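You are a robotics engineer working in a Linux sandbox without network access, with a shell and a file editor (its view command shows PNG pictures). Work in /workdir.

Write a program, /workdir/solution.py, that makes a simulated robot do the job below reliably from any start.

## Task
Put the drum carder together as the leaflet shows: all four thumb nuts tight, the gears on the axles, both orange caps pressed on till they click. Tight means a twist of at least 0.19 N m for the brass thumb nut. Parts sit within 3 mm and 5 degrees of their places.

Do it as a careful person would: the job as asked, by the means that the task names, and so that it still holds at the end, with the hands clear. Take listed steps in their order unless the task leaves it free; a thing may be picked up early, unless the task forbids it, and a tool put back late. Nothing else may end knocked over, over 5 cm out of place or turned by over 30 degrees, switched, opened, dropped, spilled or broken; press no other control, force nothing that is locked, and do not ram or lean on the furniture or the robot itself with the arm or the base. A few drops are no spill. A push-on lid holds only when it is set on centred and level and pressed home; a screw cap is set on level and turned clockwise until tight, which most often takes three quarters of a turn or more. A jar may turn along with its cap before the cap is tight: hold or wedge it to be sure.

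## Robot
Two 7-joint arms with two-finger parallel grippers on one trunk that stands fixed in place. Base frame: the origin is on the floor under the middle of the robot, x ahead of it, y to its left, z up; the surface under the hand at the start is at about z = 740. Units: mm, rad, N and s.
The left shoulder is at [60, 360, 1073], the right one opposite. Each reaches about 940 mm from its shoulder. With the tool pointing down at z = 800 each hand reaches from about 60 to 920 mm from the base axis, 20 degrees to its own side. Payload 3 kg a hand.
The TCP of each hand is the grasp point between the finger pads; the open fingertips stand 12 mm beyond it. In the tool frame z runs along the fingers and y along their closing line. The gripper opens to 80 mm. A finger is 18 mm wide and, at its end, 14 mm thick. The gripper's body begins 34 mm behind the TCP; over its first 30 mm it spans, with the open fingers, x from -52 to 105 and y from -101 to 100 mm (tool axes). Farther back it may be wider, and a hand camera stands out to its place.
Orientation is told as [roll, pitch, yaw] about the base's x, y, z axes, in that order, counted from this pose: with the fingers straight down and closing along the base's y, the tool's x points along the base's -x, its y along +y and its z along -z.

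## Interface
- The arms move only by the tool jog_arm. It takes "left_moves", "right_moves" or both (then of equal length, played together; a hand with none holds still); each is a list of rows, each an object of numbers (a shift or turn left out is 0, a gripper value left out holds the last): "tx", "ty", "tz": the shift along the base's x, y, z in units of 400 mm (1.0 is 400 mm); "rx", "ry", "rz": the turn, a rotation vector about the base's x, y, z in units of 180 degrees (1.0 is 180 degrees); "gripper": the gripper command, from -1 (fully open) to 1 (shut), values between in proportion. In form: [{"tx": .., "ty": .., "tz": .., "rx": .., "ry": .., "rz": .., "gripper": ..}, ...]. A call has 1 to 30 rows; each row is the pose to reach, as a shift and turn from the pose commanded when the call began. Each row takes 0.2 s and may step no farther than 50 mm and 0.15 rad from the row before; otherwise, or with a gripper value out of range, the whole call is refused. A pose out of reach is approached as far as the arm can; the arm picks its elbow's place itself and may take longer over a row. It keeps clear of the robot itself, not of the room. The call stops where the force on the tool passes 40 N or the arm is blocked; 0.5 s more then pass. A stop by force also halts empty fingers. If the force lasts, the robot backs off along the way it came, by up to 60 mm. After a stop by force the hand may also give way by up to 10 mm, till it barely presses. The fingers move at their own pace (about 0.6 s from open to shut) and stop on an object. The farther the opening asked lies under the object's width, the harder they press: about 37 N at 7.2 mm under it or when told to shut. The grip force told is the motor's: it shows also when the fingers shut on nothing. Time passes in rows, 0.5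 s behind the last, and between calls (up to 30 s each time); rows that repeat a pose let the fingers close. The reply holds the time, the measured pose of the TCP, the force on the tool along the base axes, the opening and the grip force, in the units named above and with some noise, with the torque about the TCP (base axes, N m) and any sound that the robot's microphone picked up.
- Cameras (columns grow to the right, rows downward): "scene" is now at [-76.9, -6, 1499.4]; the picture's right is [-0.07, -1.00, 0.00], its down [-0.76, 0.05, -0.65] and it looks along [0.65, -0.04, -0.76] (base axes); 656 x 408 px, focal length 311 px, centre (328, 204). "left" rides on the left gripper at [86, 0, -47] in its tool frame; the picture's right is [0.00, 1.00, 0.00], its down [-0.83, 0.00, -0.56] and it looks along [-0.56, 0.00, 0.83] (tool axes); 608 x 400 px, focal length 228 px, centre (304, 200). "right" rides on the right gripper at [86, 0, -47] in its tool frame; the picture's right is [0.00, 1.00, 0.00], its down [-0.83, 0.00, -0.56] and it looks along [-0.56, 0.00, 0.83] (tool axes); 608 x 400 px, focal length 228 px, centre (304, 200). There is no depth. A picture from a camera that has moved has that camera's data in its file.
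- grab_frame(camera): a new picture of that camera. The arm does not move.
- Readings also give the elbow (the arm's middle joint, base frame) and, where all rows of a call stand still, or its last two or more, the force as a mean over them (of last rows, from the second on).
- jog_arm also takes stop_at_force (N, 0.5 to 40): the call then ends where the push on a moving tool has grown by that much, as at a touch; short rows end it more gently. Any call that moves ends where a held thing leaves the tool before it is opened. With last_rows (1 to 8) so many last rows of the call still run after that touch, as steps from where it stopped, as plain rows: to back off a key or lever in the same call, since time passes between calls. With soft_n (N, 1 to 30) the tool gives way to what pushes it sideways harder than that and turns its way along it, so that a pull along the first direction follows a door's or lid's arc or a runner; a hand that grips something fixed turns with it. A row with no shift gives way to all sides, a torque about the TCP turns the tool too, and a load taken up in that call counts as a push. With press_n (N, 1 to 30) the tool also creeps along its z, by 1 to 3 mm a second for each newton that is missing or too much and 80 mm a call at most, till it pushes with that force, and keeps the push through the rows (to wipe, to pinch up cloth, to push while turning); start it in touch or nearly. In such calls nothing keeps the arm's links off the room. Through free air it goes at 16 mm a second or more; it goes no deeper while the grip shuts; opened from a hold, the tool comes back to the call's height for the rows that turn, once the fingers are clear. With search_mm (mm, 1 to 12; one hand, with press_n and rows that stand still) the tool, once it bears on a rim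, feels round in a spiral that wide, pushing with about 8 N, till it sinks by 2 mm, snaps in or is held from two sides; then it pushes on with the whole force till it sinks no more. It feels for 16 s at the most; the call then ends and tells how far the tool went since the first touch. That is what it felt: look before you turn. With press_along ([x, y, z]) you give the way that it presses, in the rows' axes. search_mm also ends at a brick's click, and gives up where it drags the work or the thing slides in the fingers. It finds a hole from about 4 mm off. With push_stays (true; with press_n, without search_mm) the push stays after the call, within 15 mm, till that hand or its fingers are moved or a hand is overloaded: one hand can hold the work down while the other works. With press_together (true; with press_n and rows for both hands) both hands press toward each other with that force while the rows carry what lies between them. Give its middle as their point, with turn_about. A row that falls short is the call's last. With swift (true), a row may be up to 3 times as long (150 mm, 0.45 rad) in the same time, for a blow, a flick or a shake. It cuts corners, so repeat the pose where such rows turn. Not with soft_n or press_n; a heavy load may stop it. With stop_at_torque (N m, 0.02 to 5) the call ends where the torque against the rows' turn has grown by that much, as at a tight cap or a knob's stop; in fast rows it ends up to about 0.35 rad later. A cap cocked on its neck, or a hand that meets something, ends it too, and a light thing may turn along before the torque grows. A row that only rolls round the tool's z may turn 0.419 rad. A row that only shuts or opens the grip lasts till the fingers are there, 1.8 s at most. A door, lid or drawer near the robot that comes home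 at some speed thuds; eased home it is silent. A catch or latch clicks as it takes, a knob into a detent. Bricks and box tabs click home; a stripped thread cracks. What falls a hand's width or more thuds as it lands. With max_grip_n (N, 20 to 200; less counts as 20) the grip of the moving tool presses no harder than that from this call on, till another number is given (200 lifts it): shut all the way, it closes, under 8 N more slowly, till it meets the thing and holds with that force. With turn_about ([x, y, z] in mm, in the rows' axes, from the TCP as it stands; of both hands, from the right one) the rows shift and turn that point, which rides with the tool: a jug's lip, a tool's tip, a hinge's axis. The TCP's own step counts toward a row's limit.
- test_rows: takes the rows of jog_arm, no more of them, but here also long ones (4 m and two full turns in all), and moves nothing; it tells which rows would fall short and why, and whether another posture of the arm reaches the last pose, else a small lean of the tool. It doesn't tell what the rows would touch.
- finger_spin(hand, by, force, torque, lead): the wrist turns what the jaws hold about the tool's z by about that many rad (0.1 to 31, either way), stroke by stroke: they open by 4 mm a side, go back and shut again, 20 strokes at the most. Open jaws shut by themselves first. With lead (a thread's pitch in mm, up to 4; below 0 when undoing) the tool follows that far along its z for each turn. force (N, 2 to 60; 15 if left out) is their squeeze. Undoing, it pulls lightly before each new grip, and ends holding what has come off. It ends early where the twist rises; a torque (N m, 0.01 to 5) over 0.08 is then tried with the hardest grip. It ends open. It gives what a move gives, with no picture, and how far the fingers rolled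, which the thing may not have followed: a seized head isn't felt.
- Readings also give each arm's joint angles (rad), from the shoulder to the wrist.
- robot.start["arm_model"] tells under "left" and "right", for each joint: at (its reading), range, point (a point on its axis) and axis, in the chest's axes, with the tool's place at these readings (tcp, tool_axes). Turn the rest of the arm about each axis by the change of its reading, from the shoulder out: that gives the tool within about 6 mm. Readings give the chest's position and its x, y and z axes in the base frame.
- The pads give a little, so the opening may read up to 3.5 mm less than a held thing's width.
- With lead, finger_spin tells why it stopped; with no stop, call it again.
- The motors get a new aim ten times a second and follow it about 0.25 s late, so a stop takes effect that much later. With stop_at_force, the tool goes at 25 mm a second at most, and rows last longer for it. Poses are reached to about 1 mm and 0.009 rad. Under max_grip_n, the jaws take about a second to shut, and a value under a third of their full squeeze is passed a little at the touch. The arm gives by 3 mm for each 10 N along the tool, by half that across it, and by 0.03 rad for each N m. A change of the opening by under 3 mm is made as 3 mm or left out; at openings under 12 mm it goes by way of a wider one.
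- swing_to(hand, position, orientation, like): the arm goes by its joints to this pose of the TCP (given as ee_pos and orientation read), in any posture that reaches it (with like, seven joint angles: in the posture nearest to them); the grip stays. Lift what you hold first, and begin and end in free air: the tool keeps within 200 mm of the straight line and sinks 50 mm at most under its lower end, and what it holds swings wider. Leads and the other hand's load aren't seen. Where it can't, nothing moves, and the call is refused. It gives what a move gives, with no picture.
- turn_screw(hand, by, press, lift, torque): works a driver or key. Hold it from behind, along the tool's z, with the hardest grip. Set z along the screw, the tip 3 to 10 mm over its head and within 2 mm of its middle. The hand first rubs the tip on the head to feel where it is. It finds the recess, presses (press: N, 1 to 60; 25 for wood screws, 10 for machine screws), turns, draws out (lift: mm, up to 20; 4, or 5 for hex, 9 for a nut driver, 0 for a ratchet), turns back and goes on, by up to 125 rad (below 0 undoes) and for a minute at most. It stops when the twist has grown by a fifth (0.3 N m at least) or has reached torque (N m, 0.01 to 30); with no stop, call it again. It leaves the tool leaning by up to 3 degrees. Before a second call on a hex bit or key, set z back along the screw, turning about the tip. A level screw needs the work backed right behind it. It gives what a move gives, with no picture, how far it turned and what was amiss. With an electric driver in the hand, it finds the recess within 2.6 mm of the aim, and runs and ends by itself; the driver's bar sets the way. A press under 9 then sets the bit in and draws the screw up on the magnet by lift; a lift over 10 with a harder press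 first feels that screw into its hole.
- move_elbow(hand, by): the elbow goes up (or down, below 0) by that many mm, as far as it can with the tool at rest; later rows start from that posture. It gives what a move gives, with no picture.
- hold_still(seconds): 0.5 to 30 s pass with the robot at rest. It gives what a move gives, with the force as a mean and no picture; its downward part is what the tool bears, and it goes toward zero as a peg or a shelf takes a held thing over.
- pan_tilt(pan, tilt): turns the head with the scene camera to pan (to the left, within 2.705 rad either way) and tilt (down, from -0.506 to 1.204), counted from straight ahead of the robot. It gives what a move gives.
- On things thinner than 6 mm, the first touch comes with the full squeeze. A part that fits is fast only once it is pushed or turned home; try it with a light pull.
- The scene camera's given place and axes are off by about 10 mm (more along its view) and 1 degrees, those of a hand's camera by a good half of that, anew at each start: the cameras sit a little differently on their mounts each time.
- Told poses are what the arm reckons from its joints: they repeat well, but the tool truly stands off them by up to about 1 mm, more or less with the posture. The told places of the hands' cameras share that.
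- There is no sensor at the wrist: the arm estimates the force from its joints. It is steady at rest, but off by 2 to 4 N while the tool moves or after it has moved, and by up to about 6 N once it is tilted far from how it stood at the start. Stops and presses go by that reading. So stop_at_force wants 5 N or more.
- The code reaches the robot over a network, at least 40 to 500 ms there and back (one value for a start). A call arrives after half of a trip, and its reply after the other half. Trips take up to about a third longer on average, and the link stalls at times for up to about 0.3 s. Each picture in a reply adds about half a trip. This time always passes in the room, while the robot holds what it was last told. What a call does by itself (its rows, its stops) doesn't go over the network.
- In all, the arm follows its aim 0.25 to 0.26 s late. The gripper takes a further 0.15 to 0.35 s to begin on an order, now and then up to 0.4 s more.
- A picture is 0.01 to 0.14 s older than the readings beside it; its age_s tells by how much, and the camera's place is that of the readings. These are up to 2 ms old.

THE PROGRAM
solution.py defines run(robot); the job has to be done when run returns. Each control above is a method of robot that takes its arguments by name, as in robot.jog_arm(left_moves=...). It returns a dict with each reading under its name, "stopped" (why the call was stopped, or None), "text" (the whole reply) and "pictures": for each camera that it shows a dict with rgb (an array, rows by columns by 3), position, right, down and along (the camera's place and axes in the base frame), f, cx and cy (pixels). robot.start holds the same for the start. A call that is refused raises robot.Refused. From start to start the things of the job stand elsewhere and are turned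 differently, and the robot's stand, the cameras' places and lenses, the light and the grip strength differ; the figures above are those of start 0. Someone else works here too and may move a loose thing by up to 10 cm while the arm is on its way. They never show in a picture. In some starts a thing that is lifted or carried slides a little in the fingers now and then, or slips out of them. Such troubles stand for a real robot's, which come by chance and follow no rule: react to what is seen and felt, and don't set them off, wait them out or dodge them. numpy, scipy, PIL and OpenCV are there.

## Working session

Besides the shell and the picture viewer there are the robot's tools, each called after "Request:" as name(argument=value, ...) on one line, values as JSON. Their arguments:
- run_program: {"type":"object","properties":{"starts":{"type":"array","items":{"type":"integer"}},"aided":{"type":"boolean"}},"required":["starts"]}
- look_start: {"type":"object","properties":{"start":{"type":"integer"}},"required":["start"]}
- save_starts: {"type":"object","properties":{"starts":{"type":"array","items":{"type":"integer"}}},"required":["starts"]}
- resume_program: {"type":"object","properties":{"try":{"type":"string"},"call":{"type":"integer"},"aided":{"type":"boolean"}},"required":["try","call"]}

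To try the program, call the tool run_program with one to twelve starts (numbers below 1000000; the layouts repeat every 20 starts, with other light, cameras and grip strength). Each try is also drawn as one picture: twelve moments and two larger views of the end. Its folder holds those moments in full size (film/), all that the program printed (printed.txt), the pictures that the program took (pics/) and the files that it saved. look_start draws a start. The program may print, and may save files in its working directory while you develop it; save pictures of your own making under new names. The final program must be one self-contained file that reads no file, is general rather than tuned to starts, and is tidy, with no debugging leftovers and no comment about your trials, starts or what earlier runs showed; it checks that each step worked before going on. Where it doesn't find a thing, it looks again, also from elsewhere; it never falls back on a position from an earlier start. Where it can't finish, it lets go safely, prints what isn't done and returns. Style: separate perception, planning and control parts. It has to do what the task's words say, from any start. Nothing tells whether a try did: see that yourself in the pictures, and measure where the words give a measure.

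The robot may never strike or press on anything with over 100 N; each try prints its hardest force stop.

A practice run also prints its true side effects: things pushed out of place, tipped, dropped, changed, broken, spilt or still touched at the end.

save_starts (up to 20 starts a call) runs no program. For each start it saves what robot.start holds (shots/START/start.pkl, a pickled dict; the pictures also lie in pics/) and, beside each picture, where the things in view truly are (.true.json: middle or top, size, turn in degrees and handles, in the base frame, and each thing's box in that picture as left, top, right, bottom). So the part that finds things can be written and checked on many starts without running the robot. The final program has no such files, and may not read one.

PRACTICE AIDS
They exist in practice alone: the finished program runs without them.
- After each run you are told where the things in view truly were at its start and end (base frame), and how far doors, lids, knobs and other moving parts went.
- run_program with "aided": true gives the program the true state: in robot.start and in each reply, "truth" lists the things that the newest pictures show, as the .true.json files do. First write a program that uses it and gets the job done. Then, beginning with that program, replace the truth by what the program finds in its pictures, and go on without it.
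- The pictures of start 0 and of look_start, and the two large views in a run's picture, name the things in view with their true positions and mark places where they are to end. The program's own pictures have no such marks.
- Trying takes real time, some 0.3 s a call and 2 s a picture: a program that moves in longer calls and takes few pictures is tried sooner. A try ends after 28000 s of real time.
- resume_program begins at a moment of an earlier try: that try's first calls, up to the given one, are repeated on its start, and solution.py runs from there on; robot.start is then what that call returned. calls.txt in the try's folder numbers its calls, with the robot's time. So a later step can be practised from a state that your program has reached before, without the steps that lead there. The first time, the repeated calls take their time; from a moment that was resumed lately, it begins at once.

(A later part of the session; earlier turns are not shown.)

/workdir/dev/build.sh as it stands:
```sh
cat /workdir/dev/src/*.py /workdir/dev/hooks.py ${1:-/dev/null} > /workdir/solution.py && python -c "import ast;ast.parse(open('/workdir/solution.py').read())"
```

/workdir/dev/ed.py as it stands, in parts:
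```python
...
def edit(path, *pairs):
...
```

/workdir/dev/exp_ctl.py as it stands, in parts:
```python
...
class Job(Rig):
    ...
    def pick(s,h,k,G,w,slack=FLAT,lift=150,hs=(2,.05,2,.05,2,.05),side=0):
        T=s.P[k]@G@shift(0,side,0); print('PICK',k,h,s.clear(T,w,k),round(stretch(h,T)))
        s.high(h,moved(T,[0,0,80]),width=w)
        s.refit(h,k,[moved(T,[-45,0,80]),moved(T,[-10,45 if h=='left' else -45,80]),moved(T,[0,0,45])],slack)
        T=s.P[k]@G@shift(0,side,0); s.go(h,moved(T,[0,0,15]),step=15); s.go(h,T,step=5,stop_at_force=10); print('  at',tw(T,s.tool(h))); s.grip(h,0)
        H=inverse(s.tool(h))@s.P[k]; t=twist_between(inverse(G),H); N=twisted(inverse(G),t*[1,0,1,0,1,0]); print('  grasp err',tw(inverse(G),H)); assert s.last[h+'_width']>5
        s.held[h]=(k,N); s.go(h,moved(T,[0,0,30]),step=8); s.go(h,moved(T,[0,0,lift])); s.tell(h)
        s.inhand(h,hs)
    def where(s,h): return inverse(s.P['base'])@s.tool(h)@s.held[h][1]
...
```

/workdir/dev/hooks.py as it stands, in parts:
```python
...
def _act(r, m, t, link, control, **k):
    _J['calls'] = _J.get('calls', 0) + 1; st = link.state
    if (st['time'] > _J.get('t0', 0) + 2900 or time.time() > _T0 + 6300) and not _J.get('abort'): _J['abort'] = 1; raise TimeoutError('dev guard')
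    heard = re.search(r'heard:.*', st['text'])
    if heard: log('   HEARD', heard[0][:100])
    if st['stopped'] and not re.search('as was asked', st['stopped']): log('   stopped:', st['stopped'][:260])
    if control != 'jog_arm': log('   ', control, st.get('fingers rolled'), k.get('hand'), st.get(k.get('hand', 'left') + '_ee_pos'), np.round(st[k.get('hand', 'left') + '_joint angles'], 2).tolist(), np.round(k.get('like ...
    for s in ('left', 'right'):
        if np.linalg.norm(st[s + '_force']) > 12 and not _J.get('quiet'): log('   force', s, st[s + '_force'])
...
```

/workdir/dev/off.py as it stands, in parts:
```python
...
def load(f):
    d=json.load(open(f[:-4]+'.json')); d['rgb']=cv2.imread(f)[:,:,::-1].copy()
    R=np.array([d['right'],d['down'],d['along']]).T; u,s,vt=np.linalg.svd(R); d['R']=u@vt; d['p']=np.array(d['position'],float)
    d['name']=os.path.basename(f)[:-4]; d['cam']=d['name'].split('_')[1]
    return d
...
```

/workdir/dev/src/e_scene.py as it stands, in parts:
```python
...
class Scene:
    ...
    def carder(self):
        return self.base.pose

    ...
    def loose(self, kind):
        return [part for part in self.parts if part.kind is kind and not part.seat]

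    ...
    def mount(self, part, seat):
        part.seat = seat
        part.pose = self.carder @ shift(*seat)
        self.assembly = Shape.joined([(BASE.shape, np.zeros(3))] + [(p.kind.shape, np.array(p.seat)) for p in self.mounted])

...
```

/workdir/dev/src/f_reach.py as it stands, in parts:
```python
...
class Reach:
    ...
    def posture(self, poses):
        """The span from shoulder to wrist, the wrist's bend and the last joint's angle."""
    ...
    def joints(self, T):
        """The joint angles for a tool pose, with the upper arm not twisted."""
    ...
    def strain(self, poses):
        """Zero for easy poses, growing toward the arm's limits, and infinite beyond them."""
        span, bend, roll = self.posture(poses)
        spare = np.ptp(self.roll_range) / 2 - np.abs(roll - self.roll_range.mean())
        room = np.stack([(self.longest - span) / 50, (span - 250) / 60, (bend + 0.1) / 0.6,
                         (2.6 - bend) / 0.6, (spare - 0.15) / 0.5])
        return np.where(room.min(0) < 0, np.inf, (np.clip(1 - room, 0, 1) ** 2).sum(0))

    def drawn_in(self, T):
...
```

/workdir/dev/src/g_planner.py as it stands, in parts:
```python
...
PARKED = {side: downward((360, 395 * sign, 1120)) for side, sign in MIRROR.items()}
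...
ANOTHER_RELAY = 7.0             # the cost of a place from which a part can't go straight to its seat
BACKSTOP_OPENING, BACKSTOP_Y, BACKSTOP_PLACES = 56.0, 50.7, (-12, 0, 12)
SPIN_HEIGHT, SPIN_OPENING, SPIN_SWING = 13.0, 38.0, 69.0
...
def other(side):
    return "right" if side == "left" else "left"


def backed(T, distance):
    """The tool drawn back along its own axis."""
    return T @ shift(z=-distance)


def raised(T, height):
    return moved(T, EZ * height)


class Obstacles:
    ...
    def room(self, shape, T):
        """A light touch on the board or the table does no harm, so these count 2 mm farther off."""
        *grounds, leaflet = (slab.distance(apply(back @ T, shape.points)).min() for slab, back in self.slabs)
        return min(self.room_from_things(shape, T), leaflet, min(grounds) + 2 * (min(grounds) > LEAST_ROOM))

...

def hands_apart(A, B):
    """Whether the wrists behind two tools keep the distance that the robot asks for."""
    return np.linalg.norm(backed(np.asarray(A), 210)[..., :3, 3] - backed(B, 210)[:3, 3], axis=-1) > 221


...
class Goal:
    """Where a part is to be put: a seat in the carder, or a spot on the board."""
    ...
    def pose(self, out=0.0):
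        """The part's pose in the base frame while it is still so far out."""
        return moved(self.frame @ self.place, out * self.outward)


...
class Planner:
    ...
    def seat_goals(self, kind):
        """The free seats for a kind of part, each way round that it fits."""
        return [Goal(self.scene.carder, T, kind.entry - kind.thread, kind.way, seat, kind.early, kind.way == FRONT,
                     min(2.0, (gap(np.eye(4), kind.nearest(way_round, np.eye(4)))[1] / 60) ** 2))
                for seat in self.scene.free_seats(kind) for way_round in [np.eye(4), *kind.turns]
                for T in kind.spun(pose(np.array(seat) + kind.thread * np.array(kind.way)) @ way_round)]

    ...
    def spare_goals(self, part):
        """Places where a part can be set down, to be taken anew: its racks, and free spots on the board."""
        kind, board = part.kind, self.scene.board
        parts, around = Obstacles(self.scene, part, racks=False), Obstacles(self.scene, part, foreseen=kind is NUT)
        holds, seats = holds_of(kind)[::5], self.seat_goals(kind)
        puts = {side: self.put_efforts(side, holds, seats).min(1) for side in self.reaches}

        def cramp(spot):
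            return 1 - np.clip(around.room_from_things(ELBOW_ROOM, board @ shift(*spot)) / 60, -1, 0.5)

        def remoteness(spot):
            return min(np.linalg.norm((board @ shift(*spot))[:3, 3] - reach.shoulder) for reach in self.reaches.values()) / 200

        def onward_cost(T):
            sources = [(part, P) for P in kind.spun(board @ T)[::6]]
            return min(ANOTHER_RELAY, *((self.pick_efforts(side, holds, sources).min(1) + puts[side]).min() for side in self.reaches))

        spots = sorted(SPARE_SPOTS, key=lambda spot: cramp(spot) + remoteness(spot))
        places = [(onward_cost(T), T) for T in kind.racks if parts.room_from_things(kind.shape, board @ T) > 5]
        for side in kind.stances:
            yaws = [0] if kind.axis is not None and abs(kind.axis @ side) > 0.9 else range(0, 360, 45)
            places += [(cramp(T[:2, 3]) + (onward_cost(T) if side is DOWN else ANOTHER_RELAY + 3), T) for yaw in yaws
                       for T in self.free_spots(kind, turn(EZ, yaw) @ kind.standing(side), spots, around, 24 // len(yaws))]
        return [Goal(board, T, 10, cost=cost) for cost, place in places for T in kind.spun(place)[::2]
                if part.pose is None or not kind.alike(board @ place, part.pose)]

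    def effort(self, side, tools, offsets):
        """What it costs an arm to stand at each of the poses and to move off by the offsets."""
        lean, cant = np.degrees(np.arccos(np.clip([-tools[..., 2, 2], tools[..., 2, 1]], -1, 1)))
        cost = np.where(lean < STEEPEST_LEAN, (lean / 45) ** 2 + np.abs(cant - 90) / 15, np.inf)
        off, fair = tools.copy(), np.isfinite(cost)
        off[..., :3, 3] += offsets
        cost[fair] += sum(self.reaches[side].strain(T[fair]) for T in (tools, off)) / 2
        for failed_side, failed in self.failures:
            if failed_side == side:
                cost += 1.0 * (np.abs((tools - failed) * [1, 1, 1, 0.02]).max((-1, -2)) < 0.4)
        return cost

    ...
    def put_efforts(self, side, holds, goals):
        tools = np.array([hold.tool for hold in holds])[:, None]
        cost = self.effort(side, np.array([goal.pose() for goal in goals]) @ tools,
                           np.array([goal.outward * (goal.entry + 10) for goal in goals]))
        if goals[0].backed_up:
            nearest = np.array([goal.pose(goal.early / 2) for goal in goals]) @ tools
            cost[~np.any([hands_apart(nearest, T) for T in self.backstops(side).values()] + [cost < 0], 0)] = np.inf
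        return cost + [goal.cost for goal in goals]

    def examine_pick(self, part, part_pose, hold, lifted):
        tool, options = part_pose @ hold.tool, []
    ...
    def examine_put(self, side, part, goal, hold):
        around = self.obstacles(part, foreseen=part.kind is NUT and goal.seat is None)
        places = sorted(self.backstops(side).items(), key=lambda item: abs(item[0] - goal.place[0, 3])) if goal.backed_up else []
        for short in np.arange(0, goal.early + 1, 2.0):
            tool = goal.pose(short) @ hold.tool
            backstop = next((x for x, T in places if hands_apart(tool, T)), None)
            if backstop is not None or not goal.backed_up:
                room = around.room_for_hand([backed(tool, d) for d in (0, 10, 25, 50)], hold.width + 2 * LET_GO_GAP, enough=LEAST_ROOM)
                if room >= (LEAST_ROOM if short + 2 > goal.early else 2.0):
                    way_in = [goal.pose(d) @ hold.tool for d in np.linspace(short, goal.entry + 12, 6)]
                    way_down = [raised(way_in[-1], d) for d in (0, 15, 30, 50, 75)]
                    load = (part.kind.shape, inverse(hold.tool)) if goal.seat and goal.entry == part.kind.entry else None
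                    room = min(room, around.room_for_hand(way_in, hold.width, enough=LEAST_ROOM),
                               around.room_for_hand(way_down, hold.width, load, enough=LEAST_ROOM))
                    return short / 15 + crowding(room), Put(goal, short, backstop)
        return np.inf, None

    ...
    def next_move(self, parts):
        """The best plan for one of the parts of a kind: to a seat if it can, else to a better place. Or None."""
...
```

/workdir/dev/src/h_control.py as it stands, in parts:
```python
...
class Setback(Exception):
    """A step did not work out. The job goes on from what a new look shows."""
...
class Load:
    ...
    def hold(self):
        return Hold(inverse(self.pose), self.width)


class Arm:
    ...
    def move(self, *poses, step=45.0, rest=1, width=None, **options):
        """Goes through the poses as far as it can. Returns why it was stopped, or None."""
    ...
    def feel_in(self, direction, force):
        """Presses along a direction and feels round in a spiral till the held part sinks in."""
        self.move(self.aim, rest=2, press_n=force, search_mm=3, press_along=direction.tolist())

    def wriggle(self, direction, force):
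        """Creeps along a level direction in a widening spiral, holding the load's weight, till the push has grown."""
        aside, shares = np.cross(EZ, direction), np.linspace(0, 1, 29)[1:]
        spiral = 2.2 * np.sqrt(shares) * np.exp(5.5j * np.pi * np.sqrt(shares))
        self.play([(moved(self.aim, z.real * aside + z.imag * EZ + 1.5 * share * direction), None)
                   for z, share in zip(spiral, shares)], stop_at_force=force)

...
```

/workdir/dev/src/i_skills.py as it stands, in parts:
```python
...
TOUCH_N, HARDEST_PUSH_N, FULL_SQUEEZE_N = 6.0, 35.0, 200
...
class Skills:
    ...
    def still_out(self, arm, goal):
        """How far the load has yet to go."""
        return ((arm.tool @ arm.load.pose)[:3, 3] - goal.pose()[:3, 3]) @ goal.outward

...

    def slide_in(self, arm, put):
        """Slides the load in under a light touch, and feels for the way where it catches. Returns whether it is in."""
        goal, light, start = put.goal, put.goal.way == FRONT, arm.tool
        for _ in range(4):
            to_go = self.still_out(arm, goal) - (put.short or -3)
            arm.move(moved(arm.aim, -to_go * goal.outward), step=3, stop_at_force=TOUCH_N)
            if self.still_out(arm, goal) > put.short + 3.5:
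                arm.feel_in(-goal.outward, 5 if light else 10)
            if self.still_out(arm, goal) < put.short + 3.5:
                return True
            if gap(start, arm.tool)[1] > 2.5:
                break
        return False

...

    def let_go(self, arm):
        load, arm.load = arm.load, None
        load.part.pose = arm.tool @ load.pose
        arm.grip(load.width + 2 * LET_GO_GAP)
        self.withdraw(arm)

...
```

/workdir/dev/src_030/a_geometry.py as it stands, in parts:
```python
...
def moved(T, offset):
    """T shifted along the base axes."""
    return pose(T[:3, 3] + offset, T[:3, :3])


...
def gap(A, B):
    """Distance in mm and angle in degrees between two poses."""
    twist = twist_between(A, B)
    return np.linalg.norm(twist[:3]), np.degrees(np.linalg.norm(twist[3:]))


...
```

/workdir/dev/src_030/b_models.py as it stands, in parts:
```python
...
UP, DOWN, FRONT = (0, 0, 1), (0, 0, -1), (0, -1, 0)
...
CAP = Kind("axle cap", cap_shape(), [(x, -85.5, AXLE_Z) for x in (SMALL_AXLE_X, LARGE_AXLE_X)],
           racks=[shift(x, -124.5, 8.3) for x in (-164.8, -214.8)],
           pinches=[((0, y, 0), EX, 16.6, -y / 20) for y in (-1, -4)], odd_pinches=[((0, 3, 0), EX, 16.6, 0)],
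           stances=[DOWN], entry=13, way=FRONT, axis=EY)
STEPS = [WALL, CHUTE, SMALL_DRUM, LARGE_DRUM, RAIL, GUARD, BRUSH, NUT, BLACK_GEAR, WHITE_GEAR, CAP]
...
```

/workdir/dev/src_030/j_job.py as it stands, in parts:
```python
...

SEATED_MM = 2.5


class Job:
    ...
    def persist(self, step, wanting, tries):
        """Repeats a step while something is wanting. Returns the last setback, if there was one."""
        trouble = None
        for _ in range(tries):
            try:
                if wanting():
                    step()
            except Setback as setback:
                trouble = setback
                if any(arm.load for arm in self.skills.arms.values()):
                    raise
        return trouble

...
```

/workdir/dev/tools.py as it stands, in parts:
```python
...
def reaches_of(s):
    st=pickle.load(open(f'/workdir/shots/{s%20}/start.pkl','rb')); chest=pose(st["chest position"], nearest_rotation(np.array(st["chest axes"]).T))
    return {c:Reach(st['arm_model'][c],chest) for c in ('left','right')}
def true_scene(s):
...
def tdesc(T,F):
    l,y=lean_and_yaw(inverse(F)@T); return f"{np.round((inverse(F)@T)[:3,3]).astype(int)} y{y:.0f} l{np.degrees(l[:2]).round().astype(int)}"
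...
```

```bash
cd /workdir/dev; cat ed.py; cat > /tmp/p1.py <<'EOF'
exec(open('ed.py').read())
edit('src/i_skills.py',
('    def slide_in(self, arm, put):', '    def let_go(self, arm):'),
'''    def edge_in(self, arm, goal, out):
        """Moves the load in under a light touch till it is so far out. Returns how far out it is then."""
        arm.move(moved(arm.aim, (out - self.still_out(arm, goal)) * goal.outward), step=3, stop_at_force=TOUCH_N)
        return self.still_out(arm, goal)

    def find_way(self, arm, goal, attempt):
        """Frees a load that has caught. At an axle's tip it is wriggled first, as a soft arm lets it sag."""
        kind = arm.load.part.kind
        if goal.way == FRONT and attempt < 2 and self.still_out(arm, goal) > kind.entry - 6:
            arm.wriggle(-goal.outward, TOUCH_N)
        else:
            arm.feel_in(-goal.outward, 5 if goal.way == FRONT else 10)
        aside = np.cross((arm.tool @ arm.load.pose)[:3, 3] - goal.pose()[:3, 3], goal.outward)
        if goal.seat and np.linalg.norm(aside) > 6:
            raise Setback(f"the {kind.name} has gone beside its seat")

    def slide_in(self, arm, put):
        """Slides the load in, and feels for the way where it catches. Returns whether it is in."""
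        goal, start = put.goal, arm.tool
        for attempt in range(4):
            if self.edge_in(arm, goal, put.short or -3) > put.short + 3.5:
                self.find_way(arm, goal, attempt)
            if self.still_out(arm, goal) < put.short + 3.5:
                return True
            if gap(start, arm.tool)[1] > 2.5:
                break
        return False

    def snap_on(self, arm, goal):
        """Starts a cap on its axle and pushes it on in small steps till it clicks."""
        clicks, unloaded = self.link.clicks, arm.force

        def push():
            return abs((arm.force - unloaded) @ goal.outward)

        for attempt in range(3):
            if self.edge_in(arm, goal, -2) < CAP.entry - 4:
                break
            self.find_way(arm, goal, attempt)
        for _ in range(14):
            if (self.link.clicks > clicks or push() > HARDEST_PUSH_N or self.still_out(arm, goal) < -14
                    or arm.move(moved(arm.aim, -2 * goal.outward))):
                break
        arm.move(moved(arm.aim, 0.25 * push() * goal.outward))
        if self.link.clicks == clicks:
            raise Setback("the cap did not click")

''')
edit('src/g_planner.py',
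'''def hands_apart(A, B):
    """Whether the wrists behind two tools keep the distance that the robot asks for."""
    return np.linalg.norm(backed(np.asarray(A), 210)[..., :3, 3] - backed(B, 210)[:3, 3], axis=-1) > 221
''','''def wrists(tools):
    return backed(np.asarray(tools), 210)[..., :3, 3]


def hands_apart(A, B, spare=0):
    """Whether the wrists behind two tools keep the distance that the robot asks for, with some to spare."""
    return np.linalg.norm(wrists(A) - wrists(B), axis=-1) > 221 + spare
''',
'kind.early, kind.way == FRONT,', 'kind.early, kind is CAP,',
'return [Goal(board, T, 10, cost=cost) for', 'return [Goal(board, T, 10, early=4, cost=cost) for',
'''        off, fair = tools.copy(), np.isfinite(cost)
''','''        from_parked = np.linalg.norm((wrists(tools) - wrists(PARKED[other(side)]))[..., :2], axis=-1)
        cost += np.clip((290 - from_parked) / 20, 0, 3)
        off, fair = tools.copy(), np.isfinite(cost)
''',
('        if goals[0].backed_up:\n            nearest', '        return cost + [goal.cost'),
'''        if goals[0].backed_up:
            seated, backstops = np.array([goal.pose() for goal in goals]) @ tools, self.backstops(side).values()
            cost[~np.any([hands_apart(seated, T, PUSHING_ROOM) for T in backstops] + [cost < 0], 0)] = np.inf
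            crossing = (self.reaches[side].shoulder - self.reaches[other(side)].shoulder) @ -goals[0].outward
            cost += np.clip(crossing / 50, 0, 5)
''',
'if hands_apart(tool, T)), None)', 'if hands_apart(tool, T, PUSHING_ROOM)), None)',
'BACKSTOP_OPENING, BACKSTOP_Y,', 'PUSHING_ROOM = 32.0             # how much nearer the wrists must be free to come when a cap is pushed on\nBACKSTOP_OPENING, BACKSTOP_Y,')
EOF
python /tmp/p1.py; cd ..; sh dev/build.sh; cat > /tmp/capt.py <<'EOF'
exec(open('dev/tools.py').read())
import time
for s in map(int,sys.argv[1:]):
    sc=true_scene(s); R=reaches_of(s); pl=Planner(sc,R); print('start',s,sc.carder[:2,3])
    for kind in STEPS[:-1]:
        for q,seat in zip(sc.loose(kind),kind.seats): sc.mount(q,seat)
    for _ in range(2):
        t=time.time(); P=pl.next_move(sc.loose(CAP))
        if not P: print(' NONE'); break
        g=P.put.goal; T=g.pose()@P.hold.tool; H=g.pose(25)@P.hold.tool
        print(' ',P.side[0],'pick',tdesc(P.pick.pose@P.hold.tool,sc.board),'| put',tdesc(T,sc.carder),g.seat and 'seat',P.put.backstop,'post',np.round(R[P.side].posture(T),2).tolist(),np.round(R[P.side].posture(H),2).tolist(),np.round(R[P.side].posture(raised(H,110)),2).tolist(),np.round(R[P.side].joints(T)[4:],2).tolist(),round(time.time()-t))
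        if g.seat: sc.mount(P.pick.part,g.seat)
        else: P.pick.part.pose=g.pose()
EOF
export OMP_NUM_THREADS=1; (python /tmp/capt.py 0 1 2 3 4 5 6 7 8 9 > /tmp/c1.txt 2>&1 &  python /tmp/capt.py 10 11 12 13 14 15 16 17 18 19 > /tmp/c2.txt 2>&1; wait); cat /tmp/c1.txt /tmp/c2.txt | sed 's/  */ /g'
```

```text
import sys
def edit(path, *pairs):
    s=open('/workdir/dev/'+path).read()
    for a,b in zip(pairs[::2],pairs[1::2]):
        if isinstance(a,tuple):   # (start, end): replace from start up to (not including) end
            assert s.count(a[0])==1,('start',s.count(a[0]),a[0]); i=s.index(a[0]); j=len(s) if a[1] is None else s.index(a[1],i+1); s=s[:i]+b+s[j:]
        else:
            assert s.count(a)==1,(s.count(a),a); s=s.replace(a,b)
    open('/workdir/dev/'+path,'w').write(s)
start 0 [ 644.78 -143.68]
 l pick [-165 -132 16] y-90 l[25 0] | put [-52 -93 64] y-88 l[25 -9] seat 12 post [503.67, -0.01, -2.68] [481.12, -0.05, -2.63] [471.3, 0.17, -2.67] [-0.18, -0.0, -2.57] 1
 l pick [-215 -132 16] y90 l[25 0] | put [ 21 -93 64] y86 l[25 19] seat -12 post [579.97, 0.67, 1.0] [560.62, 0.65, 1.05] [555.36, 0.78, 0.93] [-0.87, 0.68, 1.15] 1
start 1 [644.78 -43.68]
 l pick [-215 -131 17] y90 l[15 0] | put [-55 -92 64] y94 l[ 16 -29] seat 0 post [479.43, 0.41, -0.59] [457.58, 0.39, -0.63] [442.6, 0.49, -0.39] [1.28, 0.44, -0.86] 0
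 l pick [-165 -131 17] y90 l[15 0] | put [ 23 -92 63] y85 l[16 39] seat 0 post [568.08, 1.02, 0.91] [548.3, 1.01, 0.95] [543.75, 1.14, 0.84] [-0.89, 1.03, 1.04] 1
start 2 [594.78 -93.68]
 l pick [-165 -131 17] y90 l[15 0] | put [-55 -92 64] y94 l[ 16 -29] seat 0 post [464.55, 0.33, -0.55] [444.34, 0.32, -0.6] [424.32, 0.39, -0.3] [1.41, 0.37, -0.87] 1
 l pick [-215 -131 17] y90 l[15 0] | put [ 23 -92 63] y85 l[16 39] seat 0 post [579.22, 1.1, 0.96] [561.0, 1.08, 1.0] [557.67, 1.22, 0.9] [-0.82, 1.11, 1.08] 1
start 3 [644.78 56.32]
 l pick [-215 -132 16] y90 l[25 0] | put [-52 -93 64] y92 l[25 -9] seat 12 post [423.64, -0.0, -0.69] [414.71, 0.02, -0.94] [370.23, 0.11, -0.21] [-2.33, -0.27, 2.35] 0
 l pick [-165 -132 16] y90 l[25 0] | put [ 21 -93 64] y86 l[25 19] seat -12 post [449.28, 0.39, 1.06] [428.26, 0.39, 1.11] [413.41, 0.5, 0.86] [-1.29, 0.43, 1.35] 0
start 4 [594.78 6.32]
 l pick [-215 -132 16] y90 l[25 0] | put [-52 -93 64] y92 l[25 -9] seat 12 post [420.44, -0.04, -0.84] [434.92, -0.02, -1.37] [344.36, 0.04, 0.07] [-0.51, -0.23, 0.67] 1
 l pick [-165 -132 16] y-90 l[25 0] | put [ 21 -93 64] y-94 l[25 19] seat -12 post [444.29, 0.46, -1.99] [424.16, 0.46, -1.94] [412.37, 0.59, -2.17] [-1.22, 0.5, -1.73] 0
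start 5 [594.78 -93.68]
 l pick [-165 -131 17] y90 l[15 0] | put [-55 -92 64] y94 l[ 16 -29] seat 0 post [464.62, 0.33, -0.55] [444.41, 0.32, -0.6] [424.42, 0.39, -0.3] [1.41, 0.37, -0.87] 1
 l pick [-215 -131 17] y90 l[15 0] | put [ 23 -92 63] y85 l[16 39] seat 0 post [579.31, 1.1, 0.96] [561.09, 1.08, 1.0] [557.78, 1.22, 0.9] [-0.82, 1.11, 1.08] 1
start 6 [694.78 -43.68]
 l pick [-215 -131 16] y90 l[20 0] | put [-54 -92 64] y94 l[ 20 -19] seat 12 post [505.99, 0.22, -0.38] [483.96, 0.2, -0.43] [470.02, 0.33, -0.21] [1.07, 0.26, -0.69] 0
 l pick [-165 -131 16] y90 l[20 0] | put [ 22 -92 63] y85 l[21 29] seat -12 post [568.51, 0.78, 0.88] [547.61, 0.76, 0.92] [542.3, 0.88, 0.8] [-0.93, 0.79, 1.03] 0
start 7 [644.78 -93.68]
 l pick [-165 -131 17] y90 l[15 0] | put [-55 -92 64] y94 l[ 16 -29] seat 0 post [501.16, 0.38, -0.49] [479.77, 0.36, -0.54] [464.55, 0.45, -0.3] [1.26, 0.41, -0.76] 0
 l pick [-215 -131 17] y90 l[15 0] | put [ 23 -92 63] y85 l[16 39] seat 0 post [605.99, 1.1, 0.89] [586.84, 1.09, 0.93] [583.11, 1.21, 0.84] [-0.83, 1.11, 1.0] 1
start 8 [ 594.78 -143.68]
 l pick [-165 -132 16] y-90 l[25 0] | put [-52 -93 64] y-88 l[25 -9] seat 12 post [467.66, -0.07, -2.5] [446.93, -0.1, -2.39] [434.72, 0.12, -2.54] [0.38, -0.09, -3.01] 0
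 l pick [-215 -132 16] y-90 l[25 0] | put [ 21 -93 64] y-94 l[25 19] seat -12 post [552.22, 0.66, -2.05] [533.8, 0.65, -2.01] [528.67, 0.79, -2.13] [-0.9, 0.68, -1.89] 1
start 9 [644.78 -93.68]
 l pick [-165 -131 17] y90 l[15 0] | put [-55 -92 64] y94 l[ 16 -29] seat 0 post [501.02, 0.38, -0.49] [479.63, 0.36, -0.53] [464.45, 0.45, -0.3] [1.26, 0.41, -0.76] 0
 l pick [-215 -131 17] y90 l[15 0] | put [ 23 -92 63] y85 l[16 39] seat 0 post [605.98, 1.1, 0.89] [586.83, 1.09, 0.93] [583.13, 1.21, 0.84] [-0.83, 1.12, 1.0] 1
start 10 [594.78 -43.68]
 l pick [-165 -132 16] y-90 l[25 0] | put [ 21 -93 64] y-94 l[25 19] seat -12 post [477.96, 0.52, -2.01] [458.37, 0.52, -1.96] [449.49, 0.65, -2.15] [-1.1, 0.55, -1.79] 1
 l pick [-215 -130 17] y90 l[10 0] | put [-56 -91 63] y94 l[ 11 -40] seat -12 post [453.31, 0.61, -0.72] [431.2, 0.6, -0.76] [415.52, 0.67, -0.53] [1.4, 0.64, -0.97] 1
start 11 [644.78 6.32]
 l pick [-215 -132 16] y90 l[25 0] | put [ 21 -93 64] y86 l[25 19] seat -12 post [477.55, 0.45, 1.05] [456.79, 0.45, 1.1] [445.53, 0.57, 0.89] [-1.17, 0.48, 1.3] 0
 l pick [-165 -131 17] y90 l[15 0] | put [-55 -92 64] y94 l[ 16 -29] seat 0 post [461.14, 0.44, -0.67] [438.9, 0.43, -0.72] [424.55, 0.53, -0.48] [1.28, 0.48, -0.94] 1
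start 12 [594.78 -43.68]
 l pick [-165 -132 16] y-90 l[25 0] | put [ 21 -93 64] y-94 l[25 19] seat -12 post [477.66, 0.52, -2.01] [458.07, 0.52, -1.96] [449.22, 0.65, -2.15] [-1.1, 0.55, -1.79] 0
 l pick [-215 -130 17] y90 l[10 0] | put [-56 -91 63] y94 l[ 11 -40] seat -12 post [453.08, 0.61, -0.72] [430.97, 0.6, -0.76] [415.31, 0.67, -0.53] [1.4, 0.64, -0.97] 1
start 13 [694.78 -43.68]
 l pick [-215 -131 16] y90 l[20 0] | put [-54 -92 64] y94 l[ 20 -19] seat 12 post [505.85, 0.22, -0.38] [483.83, 0.2, -0.43] [469.87, 0.33, -0.21] [1.07, 0.26, -0.69] 0
 l pick [-165 -131 16] y90 l[20 0] | put [ 22 -92 63] y85 l[21 29] seat -12 post [568.45, 0.78, 0.88] [547.55, 0.76, 0.92] [542.25, 0.88, 0.8] [-0.93, 0.79, 1.03] 0
start 14 [ 644.78 -143.68]
 l pick [-165 -132 16] y-90 l[25 0] | put [-52 -93 64] y-88 l[25 -9] seat 12 post [503.52, -0.01, -2.68] [480.97, -0.05, -2.63] [471.15, 0.17, -2.67] [-0.18, -0.0, -2.57] 0
 l pick [-215 -132 16] y90 l[25 0] | put [ 21 -93 64] y86 l[25 19] seat -12 post [579.84, 0.67, 1.01] [560.5, 0.65, 1.05] [555.24, 0.78, 0.93] [-0.87, 0.68, 1.15] 1
start 15 [594.78 -43.68]
 l pick [-165 -132 16] y-90 l[25 0] | put [ 21 -93 64] y-94 l[25 19] seat -12 post [477.72, 0.52, -2.01] [458.13, 0.52, -1.96] [449.27, 0.65, -2.15] [-1.1, 0.55, -1.79] 0
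 l pick [-215 -130 17] y90 l[10 0] | put [-56 -91 63] y94 l[ 11 -40] seat -12 post [453.11, 0.61, -0.72] [431.0, 0.6, -0.76] [415.34, 0.67, -0.53] [1.4, 0.64, -0.97] 1
start 16 [594.78 -93.68]
 l pick [-165 -131 17] y90 l[15 0] | put [-55 -92 64] y94 l[ 16 -29] seat 0 post [464.52, 0.33, -0.55] [444.32, 0.32, -0.6] [424.26, 0.39, -0.3] [1.41, 0.37, -0.87] 1
 l pick [-215 -131 17] y90 l[15 0] | put [ 23 -92 63] y85 l[16 39] seat 0 post [579.16, 1.1, 0.96] [560.94, 1.08, 1.0] [557.6, 1.22, 0.9] [-0.82, 1.11, 1.08] 1
start 17 [694.78 -93.68]
 l pick [-165 -131 16] y90 l[20 0] | put [-54 -92 64] y94 l[ 20 -19] seat 12 post [527.05, 0.21, -0.24] [504.95, 0.18, -0.28] [492.14, 0.32, -0.09] [0.97, 0.24, -0.53] 0
 l pick [-215 -131 16] y90 l[20 0] | put [ 22 -92 63] y85 l[21 29] seat -12 post [602.94, 0.86, 0.87] [582.57, 0.84, 0.91] [578.37, 0.96, 0.81] [-0.85, 0.87, 0.99] 0
start 18 [ 644.78 -143.68]
 l pick [-165 -132 16] y-90 l[25 0] | put [-52 -93 64] y-88 l[25 -9] seat 12 post [503.63, -0.01, -2.68] [481.07, -0.05, -2.63] [471.26, 0.17, -2.67] [-0.18, -0.0, -2.57] 0
 l pick [-215 -132 16] y90 l[25 0] | put [ 21 -93 64] y86 l[25 19] seat -12 post [579.92, 0.67, 1.01] [560.57, 0.65, 1.05] [555.31, 0.78, 0.93] [-0.87, 0.68, 1.15] 1
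start 19 [594.78 6.32]
 l pick [-215 -132 16] y90 l[25 0] | put [-52 -93 64] y92 l[25 -9] seat 12 post [420.63, -0.04, -0.85] [435.15, -0.02, -1.37] [344.01, 0.04, 0.07] [-0.51, -0.24, 0.66] 1
 l pick [-165 -132 16] y-90 l[25 0] | put [ 21 -93 64] y-94 l[25 19] seat -12 post [443.97, 0.46, -1.99] [423.85, 0.46, -1.94] [412.04, 0.59, -2.17] [-1.22, 0.5, -1.73] 0
```

```bash
cd /workdir/dev; cat x2.py; cat > /tmp/p2.py <<'EOF'
exec(open('ed.py').read())
edit('src/f_reach.py',
'''        room = np.stack([(self.longest - span) / 50, (span - 250) / 60, (bend + 0.1) / 0.6,
                         (2.6 - bend) / 0.6, (spare - 0.15) / 0.5])
        return np.where(room.min(0) < 0, np.inf, (np.clip(1 - room, 0, 1) ** 2).sum(0))
''','''        room = np.stack([(self.longest - span) / 50, (span - 250) / 60, (bend + 0.25) / 0.75,
                         (2.6 - bend) / 0.6, (spare - 0.15) / 0.5], -1)
        return np.where(room.min(-1) < 0, np.inf, np.clip(1 - room, 0, 1) ** 2 @ [1, 1, 4, 1, 1])
''')
EOF
python /tmp/p2.py; cd ..; sh dev/build.sh; export OMP_NUM_THREADS=1; (python /tmp/capt.py 0 1 2 3 4  > /tmp/c1.txt 2>&1 &  python /tmp/capt.py 6 7 8 10 11 17 > /tmp/c2.txt 2>&1; wait); cat /tmp/c1.txt /tmp/c2.txt | sed 's/  */ /g' | cut -d'|' -f2; sed -n 1,200p dev/tools.py | grep -n "def true_scene" -A14
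```

```text
def _x(job):
    sk=job.skills; L=sk.link; A=sk.arms; _J['quiet']=1
    w=np.array([t['centre'] for t in (L.state['truth']['things'] if isinstance(L.state['truth'],dict) else L.state['truth']) if 'white' in t['name']][0],float)
    C=shift(*np.round((w-[440,-131,799])/50)*50)@pose((640,-160,0))@turn(EZ,-108)@shift(-17,-.5,767+55)
    log('carder',C[:3,3]); out=[]
    q=lambda a: np.array(a.reading('joint angles')).round(2).tolist()
    def high(a,T): return a.reach.drawn_in(raised(T,max(0,1000-T[2,3])))
    last=None
    for side,x,xb,th,ph in [('left',-51,12,15,0),('left',-51,12,25,0),('left',-51,12,35,0),('left',-51,12,15,-25),('left',-51,12,25,-25),('left',18,-12,25,0),('left',18,-12,35,0),('left',18,-12,20,25),('left',18,-12,30,25),
                            ('right',18,-12,25,0),('right',18,-12,35,0),('right',18,-12,25,25),('right',-51,12,35,0)]:
        p,b=A[side],A[other(side)]
        try:
            T=C@shift(x,-92,64)@turn(EY,ph)@turn(EX,th)@downward((0,0,0),-90); B=backstop_pose(C,xb); out_=-C[:3,1]
            sk.park(b)
            H=moved(T,25*out_); sk.fly(p,high(p,H)); p.move(H); q0=q(p)
            sk.fly(b,high(b,moved(B,-25*out_))); ok=b.is_at(high(b,moved(B,-25*out_))); b.move(moved(B,-7*out_),B); eb=gap(b.tool,B)[0]
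            s=p.move(moved(T,-45*out_),step=8); got=(T[:3,3]-p.tool[:3,3])@out_
            log('TRY',side,x,th,ph,'swung',ok,'backstop off %.1f'%eb,'pushed to %.1f'%got,'ang %.1f'%gap(T,p.tool)[1],'\n      hover',q0,'push',q(p),'back',q(b),np.round(p.reach.posture(T),2).tolist())
            out.append((side,x,th,ph,got,eb,q(A['left']),q(A['right']))); pickle.dump((L.robot.start['arm_model'],out),open('x2.pkl','wb'))
            p.aim=p.tool; p.move(H); b.aim=b.tool; b.move(moved(B,-25*out_),high(b,moved(B,-25*out_)))
        except Setback as e: log('TRY',side,x,th,ph,'setback',e)
    a=A['right']; sk.park(A['left']); sk.park(a)
    T=downward((600,-100,1000),170); a.move(*a.reach.sweep(a.aim,T)); log('rows',q(a)); a.raise_elbow(); log('raised',q(a),gap(a.tool,T),L.state['text'][-200:])
Job.assemble=_x
start 0 [ 644.78 -143.68]
 put [-55 -92 64] y94 l[ 16 -29] seat 0 post [525.59, 0.35, -0.38] [504.59, 0.33, -0.42] [489.75, 0.42, -0.2] [1.21, 0.39, -0.65] 2
 put [ 21 -93 64] y86 l[25 19] seat -12 post [579.97, 0.67, 1.0] [560.62, 0.65, 1.05] [555.36, 0.78, 0.93] [-0.87, 0.68, 1.15] 1
start 1 [644.78 -43.68]
 put [-55 -92 64] y94 l[ 16 -29] seat 0 post [479.43, 0.41, -0.59] [457.58, 0.39, -0.63] [442.6, 0.49, -0.39] [1.28, 0.44, -0.86] 1
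 put [ 21 -93 64] y-94 l[25 19] seat -12 post [508.91, 0.52, -2.1] [488.56, 0.51, -2.06] [479.93, 0.64, -2.23] [-1.06, 0.54, -1.89] 0
start 2 [594.78 -93.68]
 put [-56 -91 63] y94 l[ 11 -40] seat -12 post [474.85, 0.57, -0.65] [453.32, 0.56, -0.69] [437.14, 0.62, -0.46] [1.42, 0.6, -0.9] 2
 put [ 21 -93 64] y-94 l[25 19] seat -12 post [513.9, 0.59, -2.03] [494.9, 0.58, -1.98] [488.21, 0.72, -2.14] [-1.0, 0.61, -1.84] 0
start 3 [644.78 56.32]
 put [ 21 -93 64] y86 l[25 19] seat -12 post [449.28, 0.39, 1.06] [428.26, 0.39, 1.11] [413.41, 0.5, 0.86] [-1.29, 0.43, 1.35] 1
 put [-55 -92 64] y94 l[ 16 -29] seat 0 post [446.35, 0.48, -0.75] [423.83, 0.47, -0.79] [410.58, 0.58, -0.56] [1.26, 0.52, -1.01] 1
start 4 [594.78 6.32]
 put [ 21 -93 64] y86 l[25 19] seat -12 post [444.29, 0.46, 1.15] [424.16, 0.46, 1.2] [412.37, 0.59, 0.97] [-1.22, 0.5, 1.41] 1
 put [-56 -91 63] y94 l[ 11 -40] seat -12 post [435.02, 0.65, -0.78] [412.47, 0.64, -0.82] [397.74, 0.72, -0.59] [1.36, 0.68, -1.02] 1
start 6 [694.78 -43.68]
 put [-55 -92 64] y94 l[ 16 -29] seat 0 post [520.28, 0.46, -0.53] [497.78, 0.44, -0.57] [486.12, 0.55, -0.38] [1.15, 0.49, -0.76] 1
 put [ 23 -92 63] y85 l[16 39] seat 0 post [599.14, 1.03, 0.84] [578.64, 1.01, 0.88] [573.83, 1.13, 0.78] [-0.89, 1.04, 0.96] 1
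start 7 [644.78 -93.68]
 put [-55 -92 64] y94 l[ 16 -29] seat 0 post [501.16, 0.38, -0.49] [479.77, 0.36, -0.54] [464.55, 0.45, -0.3] [1.26, 0.41, -0.76] 1
 put [ 21 -93 64] y86 l[25 19] seat -12 post [543.29, 0.59, 1.02] [523.42, 0.58, 1.07] [516.69, 0.71, 0.93] [-0.96, 0.61, 1.2] 0
start 8 [ 594.78 -143.68]
 put [-56 -91 63] y94 l[ 11 -40] seat -12 post [499.78, 0.54, -0.58] [478.91, 0.52, -0.62] [462.55, 0.57, -0.39] [1.42, 0.57, -0.83] 1
 put [ 21 -93 64] y-94 l[25 19] seat -12 post [552.22, 0.66, -2.05] [533.8, 0.65, -2.01] [528.67, 0.79, -2.13] [-0.9, 0.68, -1.89] 1
start 10 [594.78 -43.68]
 put [ 21 -93 64] y-94 l[25 19] seat -12 post [477.96, 0.52, -2.01] [458.37, 0.52, -1.96] [449.49, 0.65, -2.15] [-1.1, 0.55, -1.79] 1
 put [-56 -91 63] y94 l[ 11 -40] seat -12 post [453.31, 0.61, -0.72] [431.2, 0.6, -0.76] [415.52, 0.67, -0.53] [1.4, 0.64, -0.97] 1
start 11 [644.78 6.32]
 put [-55 -92 64] y94 l[ 16 -29] seat 0 post [461.14, 0.44, -0.67] [438.9, 0.43, -0.72] [424.55, 0.53, -0.48] [1.28, 0.48, -0.94] 1
 put [ 21 -93 64] y86 l[25 19] seat -12 post [477.55, 0.45, 1.05] [456.79, 0.45, 1.1] [445.53, 0.57, 0.89] [-1.17, 0.48, 1.3] 1
start 17 [694.78 -93.68]
 put [-55 -92 64] y94 l[ 16 -29] seat 0 post [540.14, 0.44, -0.43] [517.93, 0.41, -0.48] [506.1, 0.52, -0.29] [1.12, 0.46, -0.66] 1
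 put [ 21 -93 64] y86 l[25 19] seat -12 post [574.88, 0.6, 0.93] [554.28, 0.58, 0.98] [547.73, 0.71, 0.85] [-0.91, 0.62, 1.09] 0
101:def true_scene(s):
102-    sc=Scene(); K=kit(s); sc.board=K@shift(-36.5,-.5,747); sc.base.pose=sc.board@BASE.racks[0]
103-    for kind in STEPS:
104-        ps=[p for p in sc.parts if p.kind is kind]
105-        for p,r in zip(ps,kind.racks): p.pose=sc.board@r
106-        if not kind.racks:
107-            for p,(n,c,y,t) in zip(ps,[t for t in truths(s) if kind.name in t[0]]):
108-                if kind is CHUTE and t>30: R=turn(EZ,y)@turn(EY,t)
109-                else: R=turn(K[:3,0],t)@turn(EZ,y)
110-                p.pose=shift(*c)@R@shift(*-kind.shape.centre)
111-    return sc
112-def tdesc(T,F):
113-    l,y=lean_and_yaw(inverse(F)@T); return f"{np.round((inverse(F)@T)[:3,3]).astype(int)} y{y:.0f} l{np.degrees(l[:2]).round().astype(int)}"
114-def run_views(run):
115-    """Views of a pipeline run, with .scene() to rebuild the believed scene."""
```

```bash
cd /workdir/dev; cat > /tmp/p3.py <<'EOF'
exec(open('ed.py').read())
edit('src/j_job.py',
'SEATED_MM = 2.5\n', 'SEATED_MM = 2.5\nPATIENCE_S = 3300.0\n',
'''        for _ in range(tries):
            try:
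                if wanting():
                    step()
''','''        for _ in range(tries):
            if wanting() and self.skills.link.state["time"] > PATIENCE_S:
                raise trouble or Setback("the job takes too long")
            try:
                if wanting():
                    step()
''')
edit('hooks.py', "_J.get('t0', 0) + 2900 or time.time() > _T0 + 6300", "_J.get('t0', 0) + 3600 or time.time() > _T0 + 6600")
EOF
python /tmp/p3.py; cd ..; sh dev/build.sh; tail -3 solution.py; export OMP_NUM_THREADS=1; nohup python dev/plan_test.py 8 17 3 4 6 0 7 > /tmp/pt.txt 2>&1 &
```

```text
    try: _run(robot)
    except Exception: log(traceback.format_exc()); print(traceback.format_exc()[-400:])
    log('END')
```

Request:
resume_program(try="030_start204", call=936)

```text
start 204: the program ran to its end; ended at 2113 s after 242 calls; force stops 0; side effects: none; picture: runs/032_start204/film.png
truly, at the start (base frame, mm): carder side wall middle [677.0, 282.0, 781.0], turned -18.0 degrees; green bearing rail middle [648.0, 196.0, 761.0], turned -18.0 degrees; carder side wall middle [662.0, 238.0, 781.0], turned -18.0 degrees; green bearing rail middle [636.0, 158.0, 761.0], turned -18.0 degrees; carder feed chute middle [382.0, 332.0, 765.0], turned 106.0 degrees; large carding drum middle [539.0, -199.0, 797.0], turned -108.0 degrees; small carding drum middle [355.0, -170.0, 777.0], turned -108.0 degrees; packer brush bar middle [450.0, 202.0, 759.0], turned -108.0 degrees; red drum guard middle [466.0, 254.0, 759.0], turned -108.0 degrees; large white gear middle [390.0, 19.0, 799.0], turned -108.0 degrees; black crank gear middle [345.0, -72.0, 787.0], turned -108.0 degrees; brass thumb nut middle [433.0, -26.0, 754.0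], turned -86.0 degrees; brass thumb nut middle [369.0, 218.0, 751.0], turned 39.0 degrees; brass thumb nut middle [507.0, 319.0, 754.0], turned -126.0 degrees; brass thumb nut middle [353.0, 172.0, 752.0], turned -47.0 degrees; orange axle cap middle [549.0, 268.0, 755.0], turned -108.0 degrees
truly, at the end (base frame, mm): carder side wall middle [558.0, 16.0, 799.0], turned -109.0 degrees; green bearing rail middle [558.0, 16.0, 836.0], turned -109.0 degrees; carder side wall middle [622.0, -6.0, 799.0], turned -109.0 degrees; green bearing rail middle [622.0, -6.0, 836.0], turned -109.0 degrees; carder feed chute middle [620.0, 92.0, 790.0], turned -109.0 degrees; large carding drum middle [562.0, -4.0, 824.0], turned -109.0 degrees; small carding drum middle [584.0, 61.0, 824.0], turned -109.0 degrees; packer brush bar middle [566.0, -64.0, 848.0], turned -109.0 degrees; red drum guard middle [611.0, 66.0, 848.0], turned -109.0 degrees; large white gear middle [550.0, 72.0, 823.0], turned -109.0 degrees; black crank gear middle [514.0, 13.0, 811.0], turned -109.0 degrees; brass thumb nut middle [582.0, 88.0, 860.0], turned -138.0 degrees; brass thumb nut middle [597.0, -78.0, 860.0], turned -125.0 degrees; brass thumb nut middle [647.0, 65.0, 860.0], turned 163.0 degrees; brass thumb nut middle [533.0, -56.0, 860.0], turned -123.0 degrees; orange axle cap middle [477.0, 166.0, 755.0], turned -9.0 degrees
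Stopped: the axle cap can't be put down.
Not on the carder: axle cap.
```

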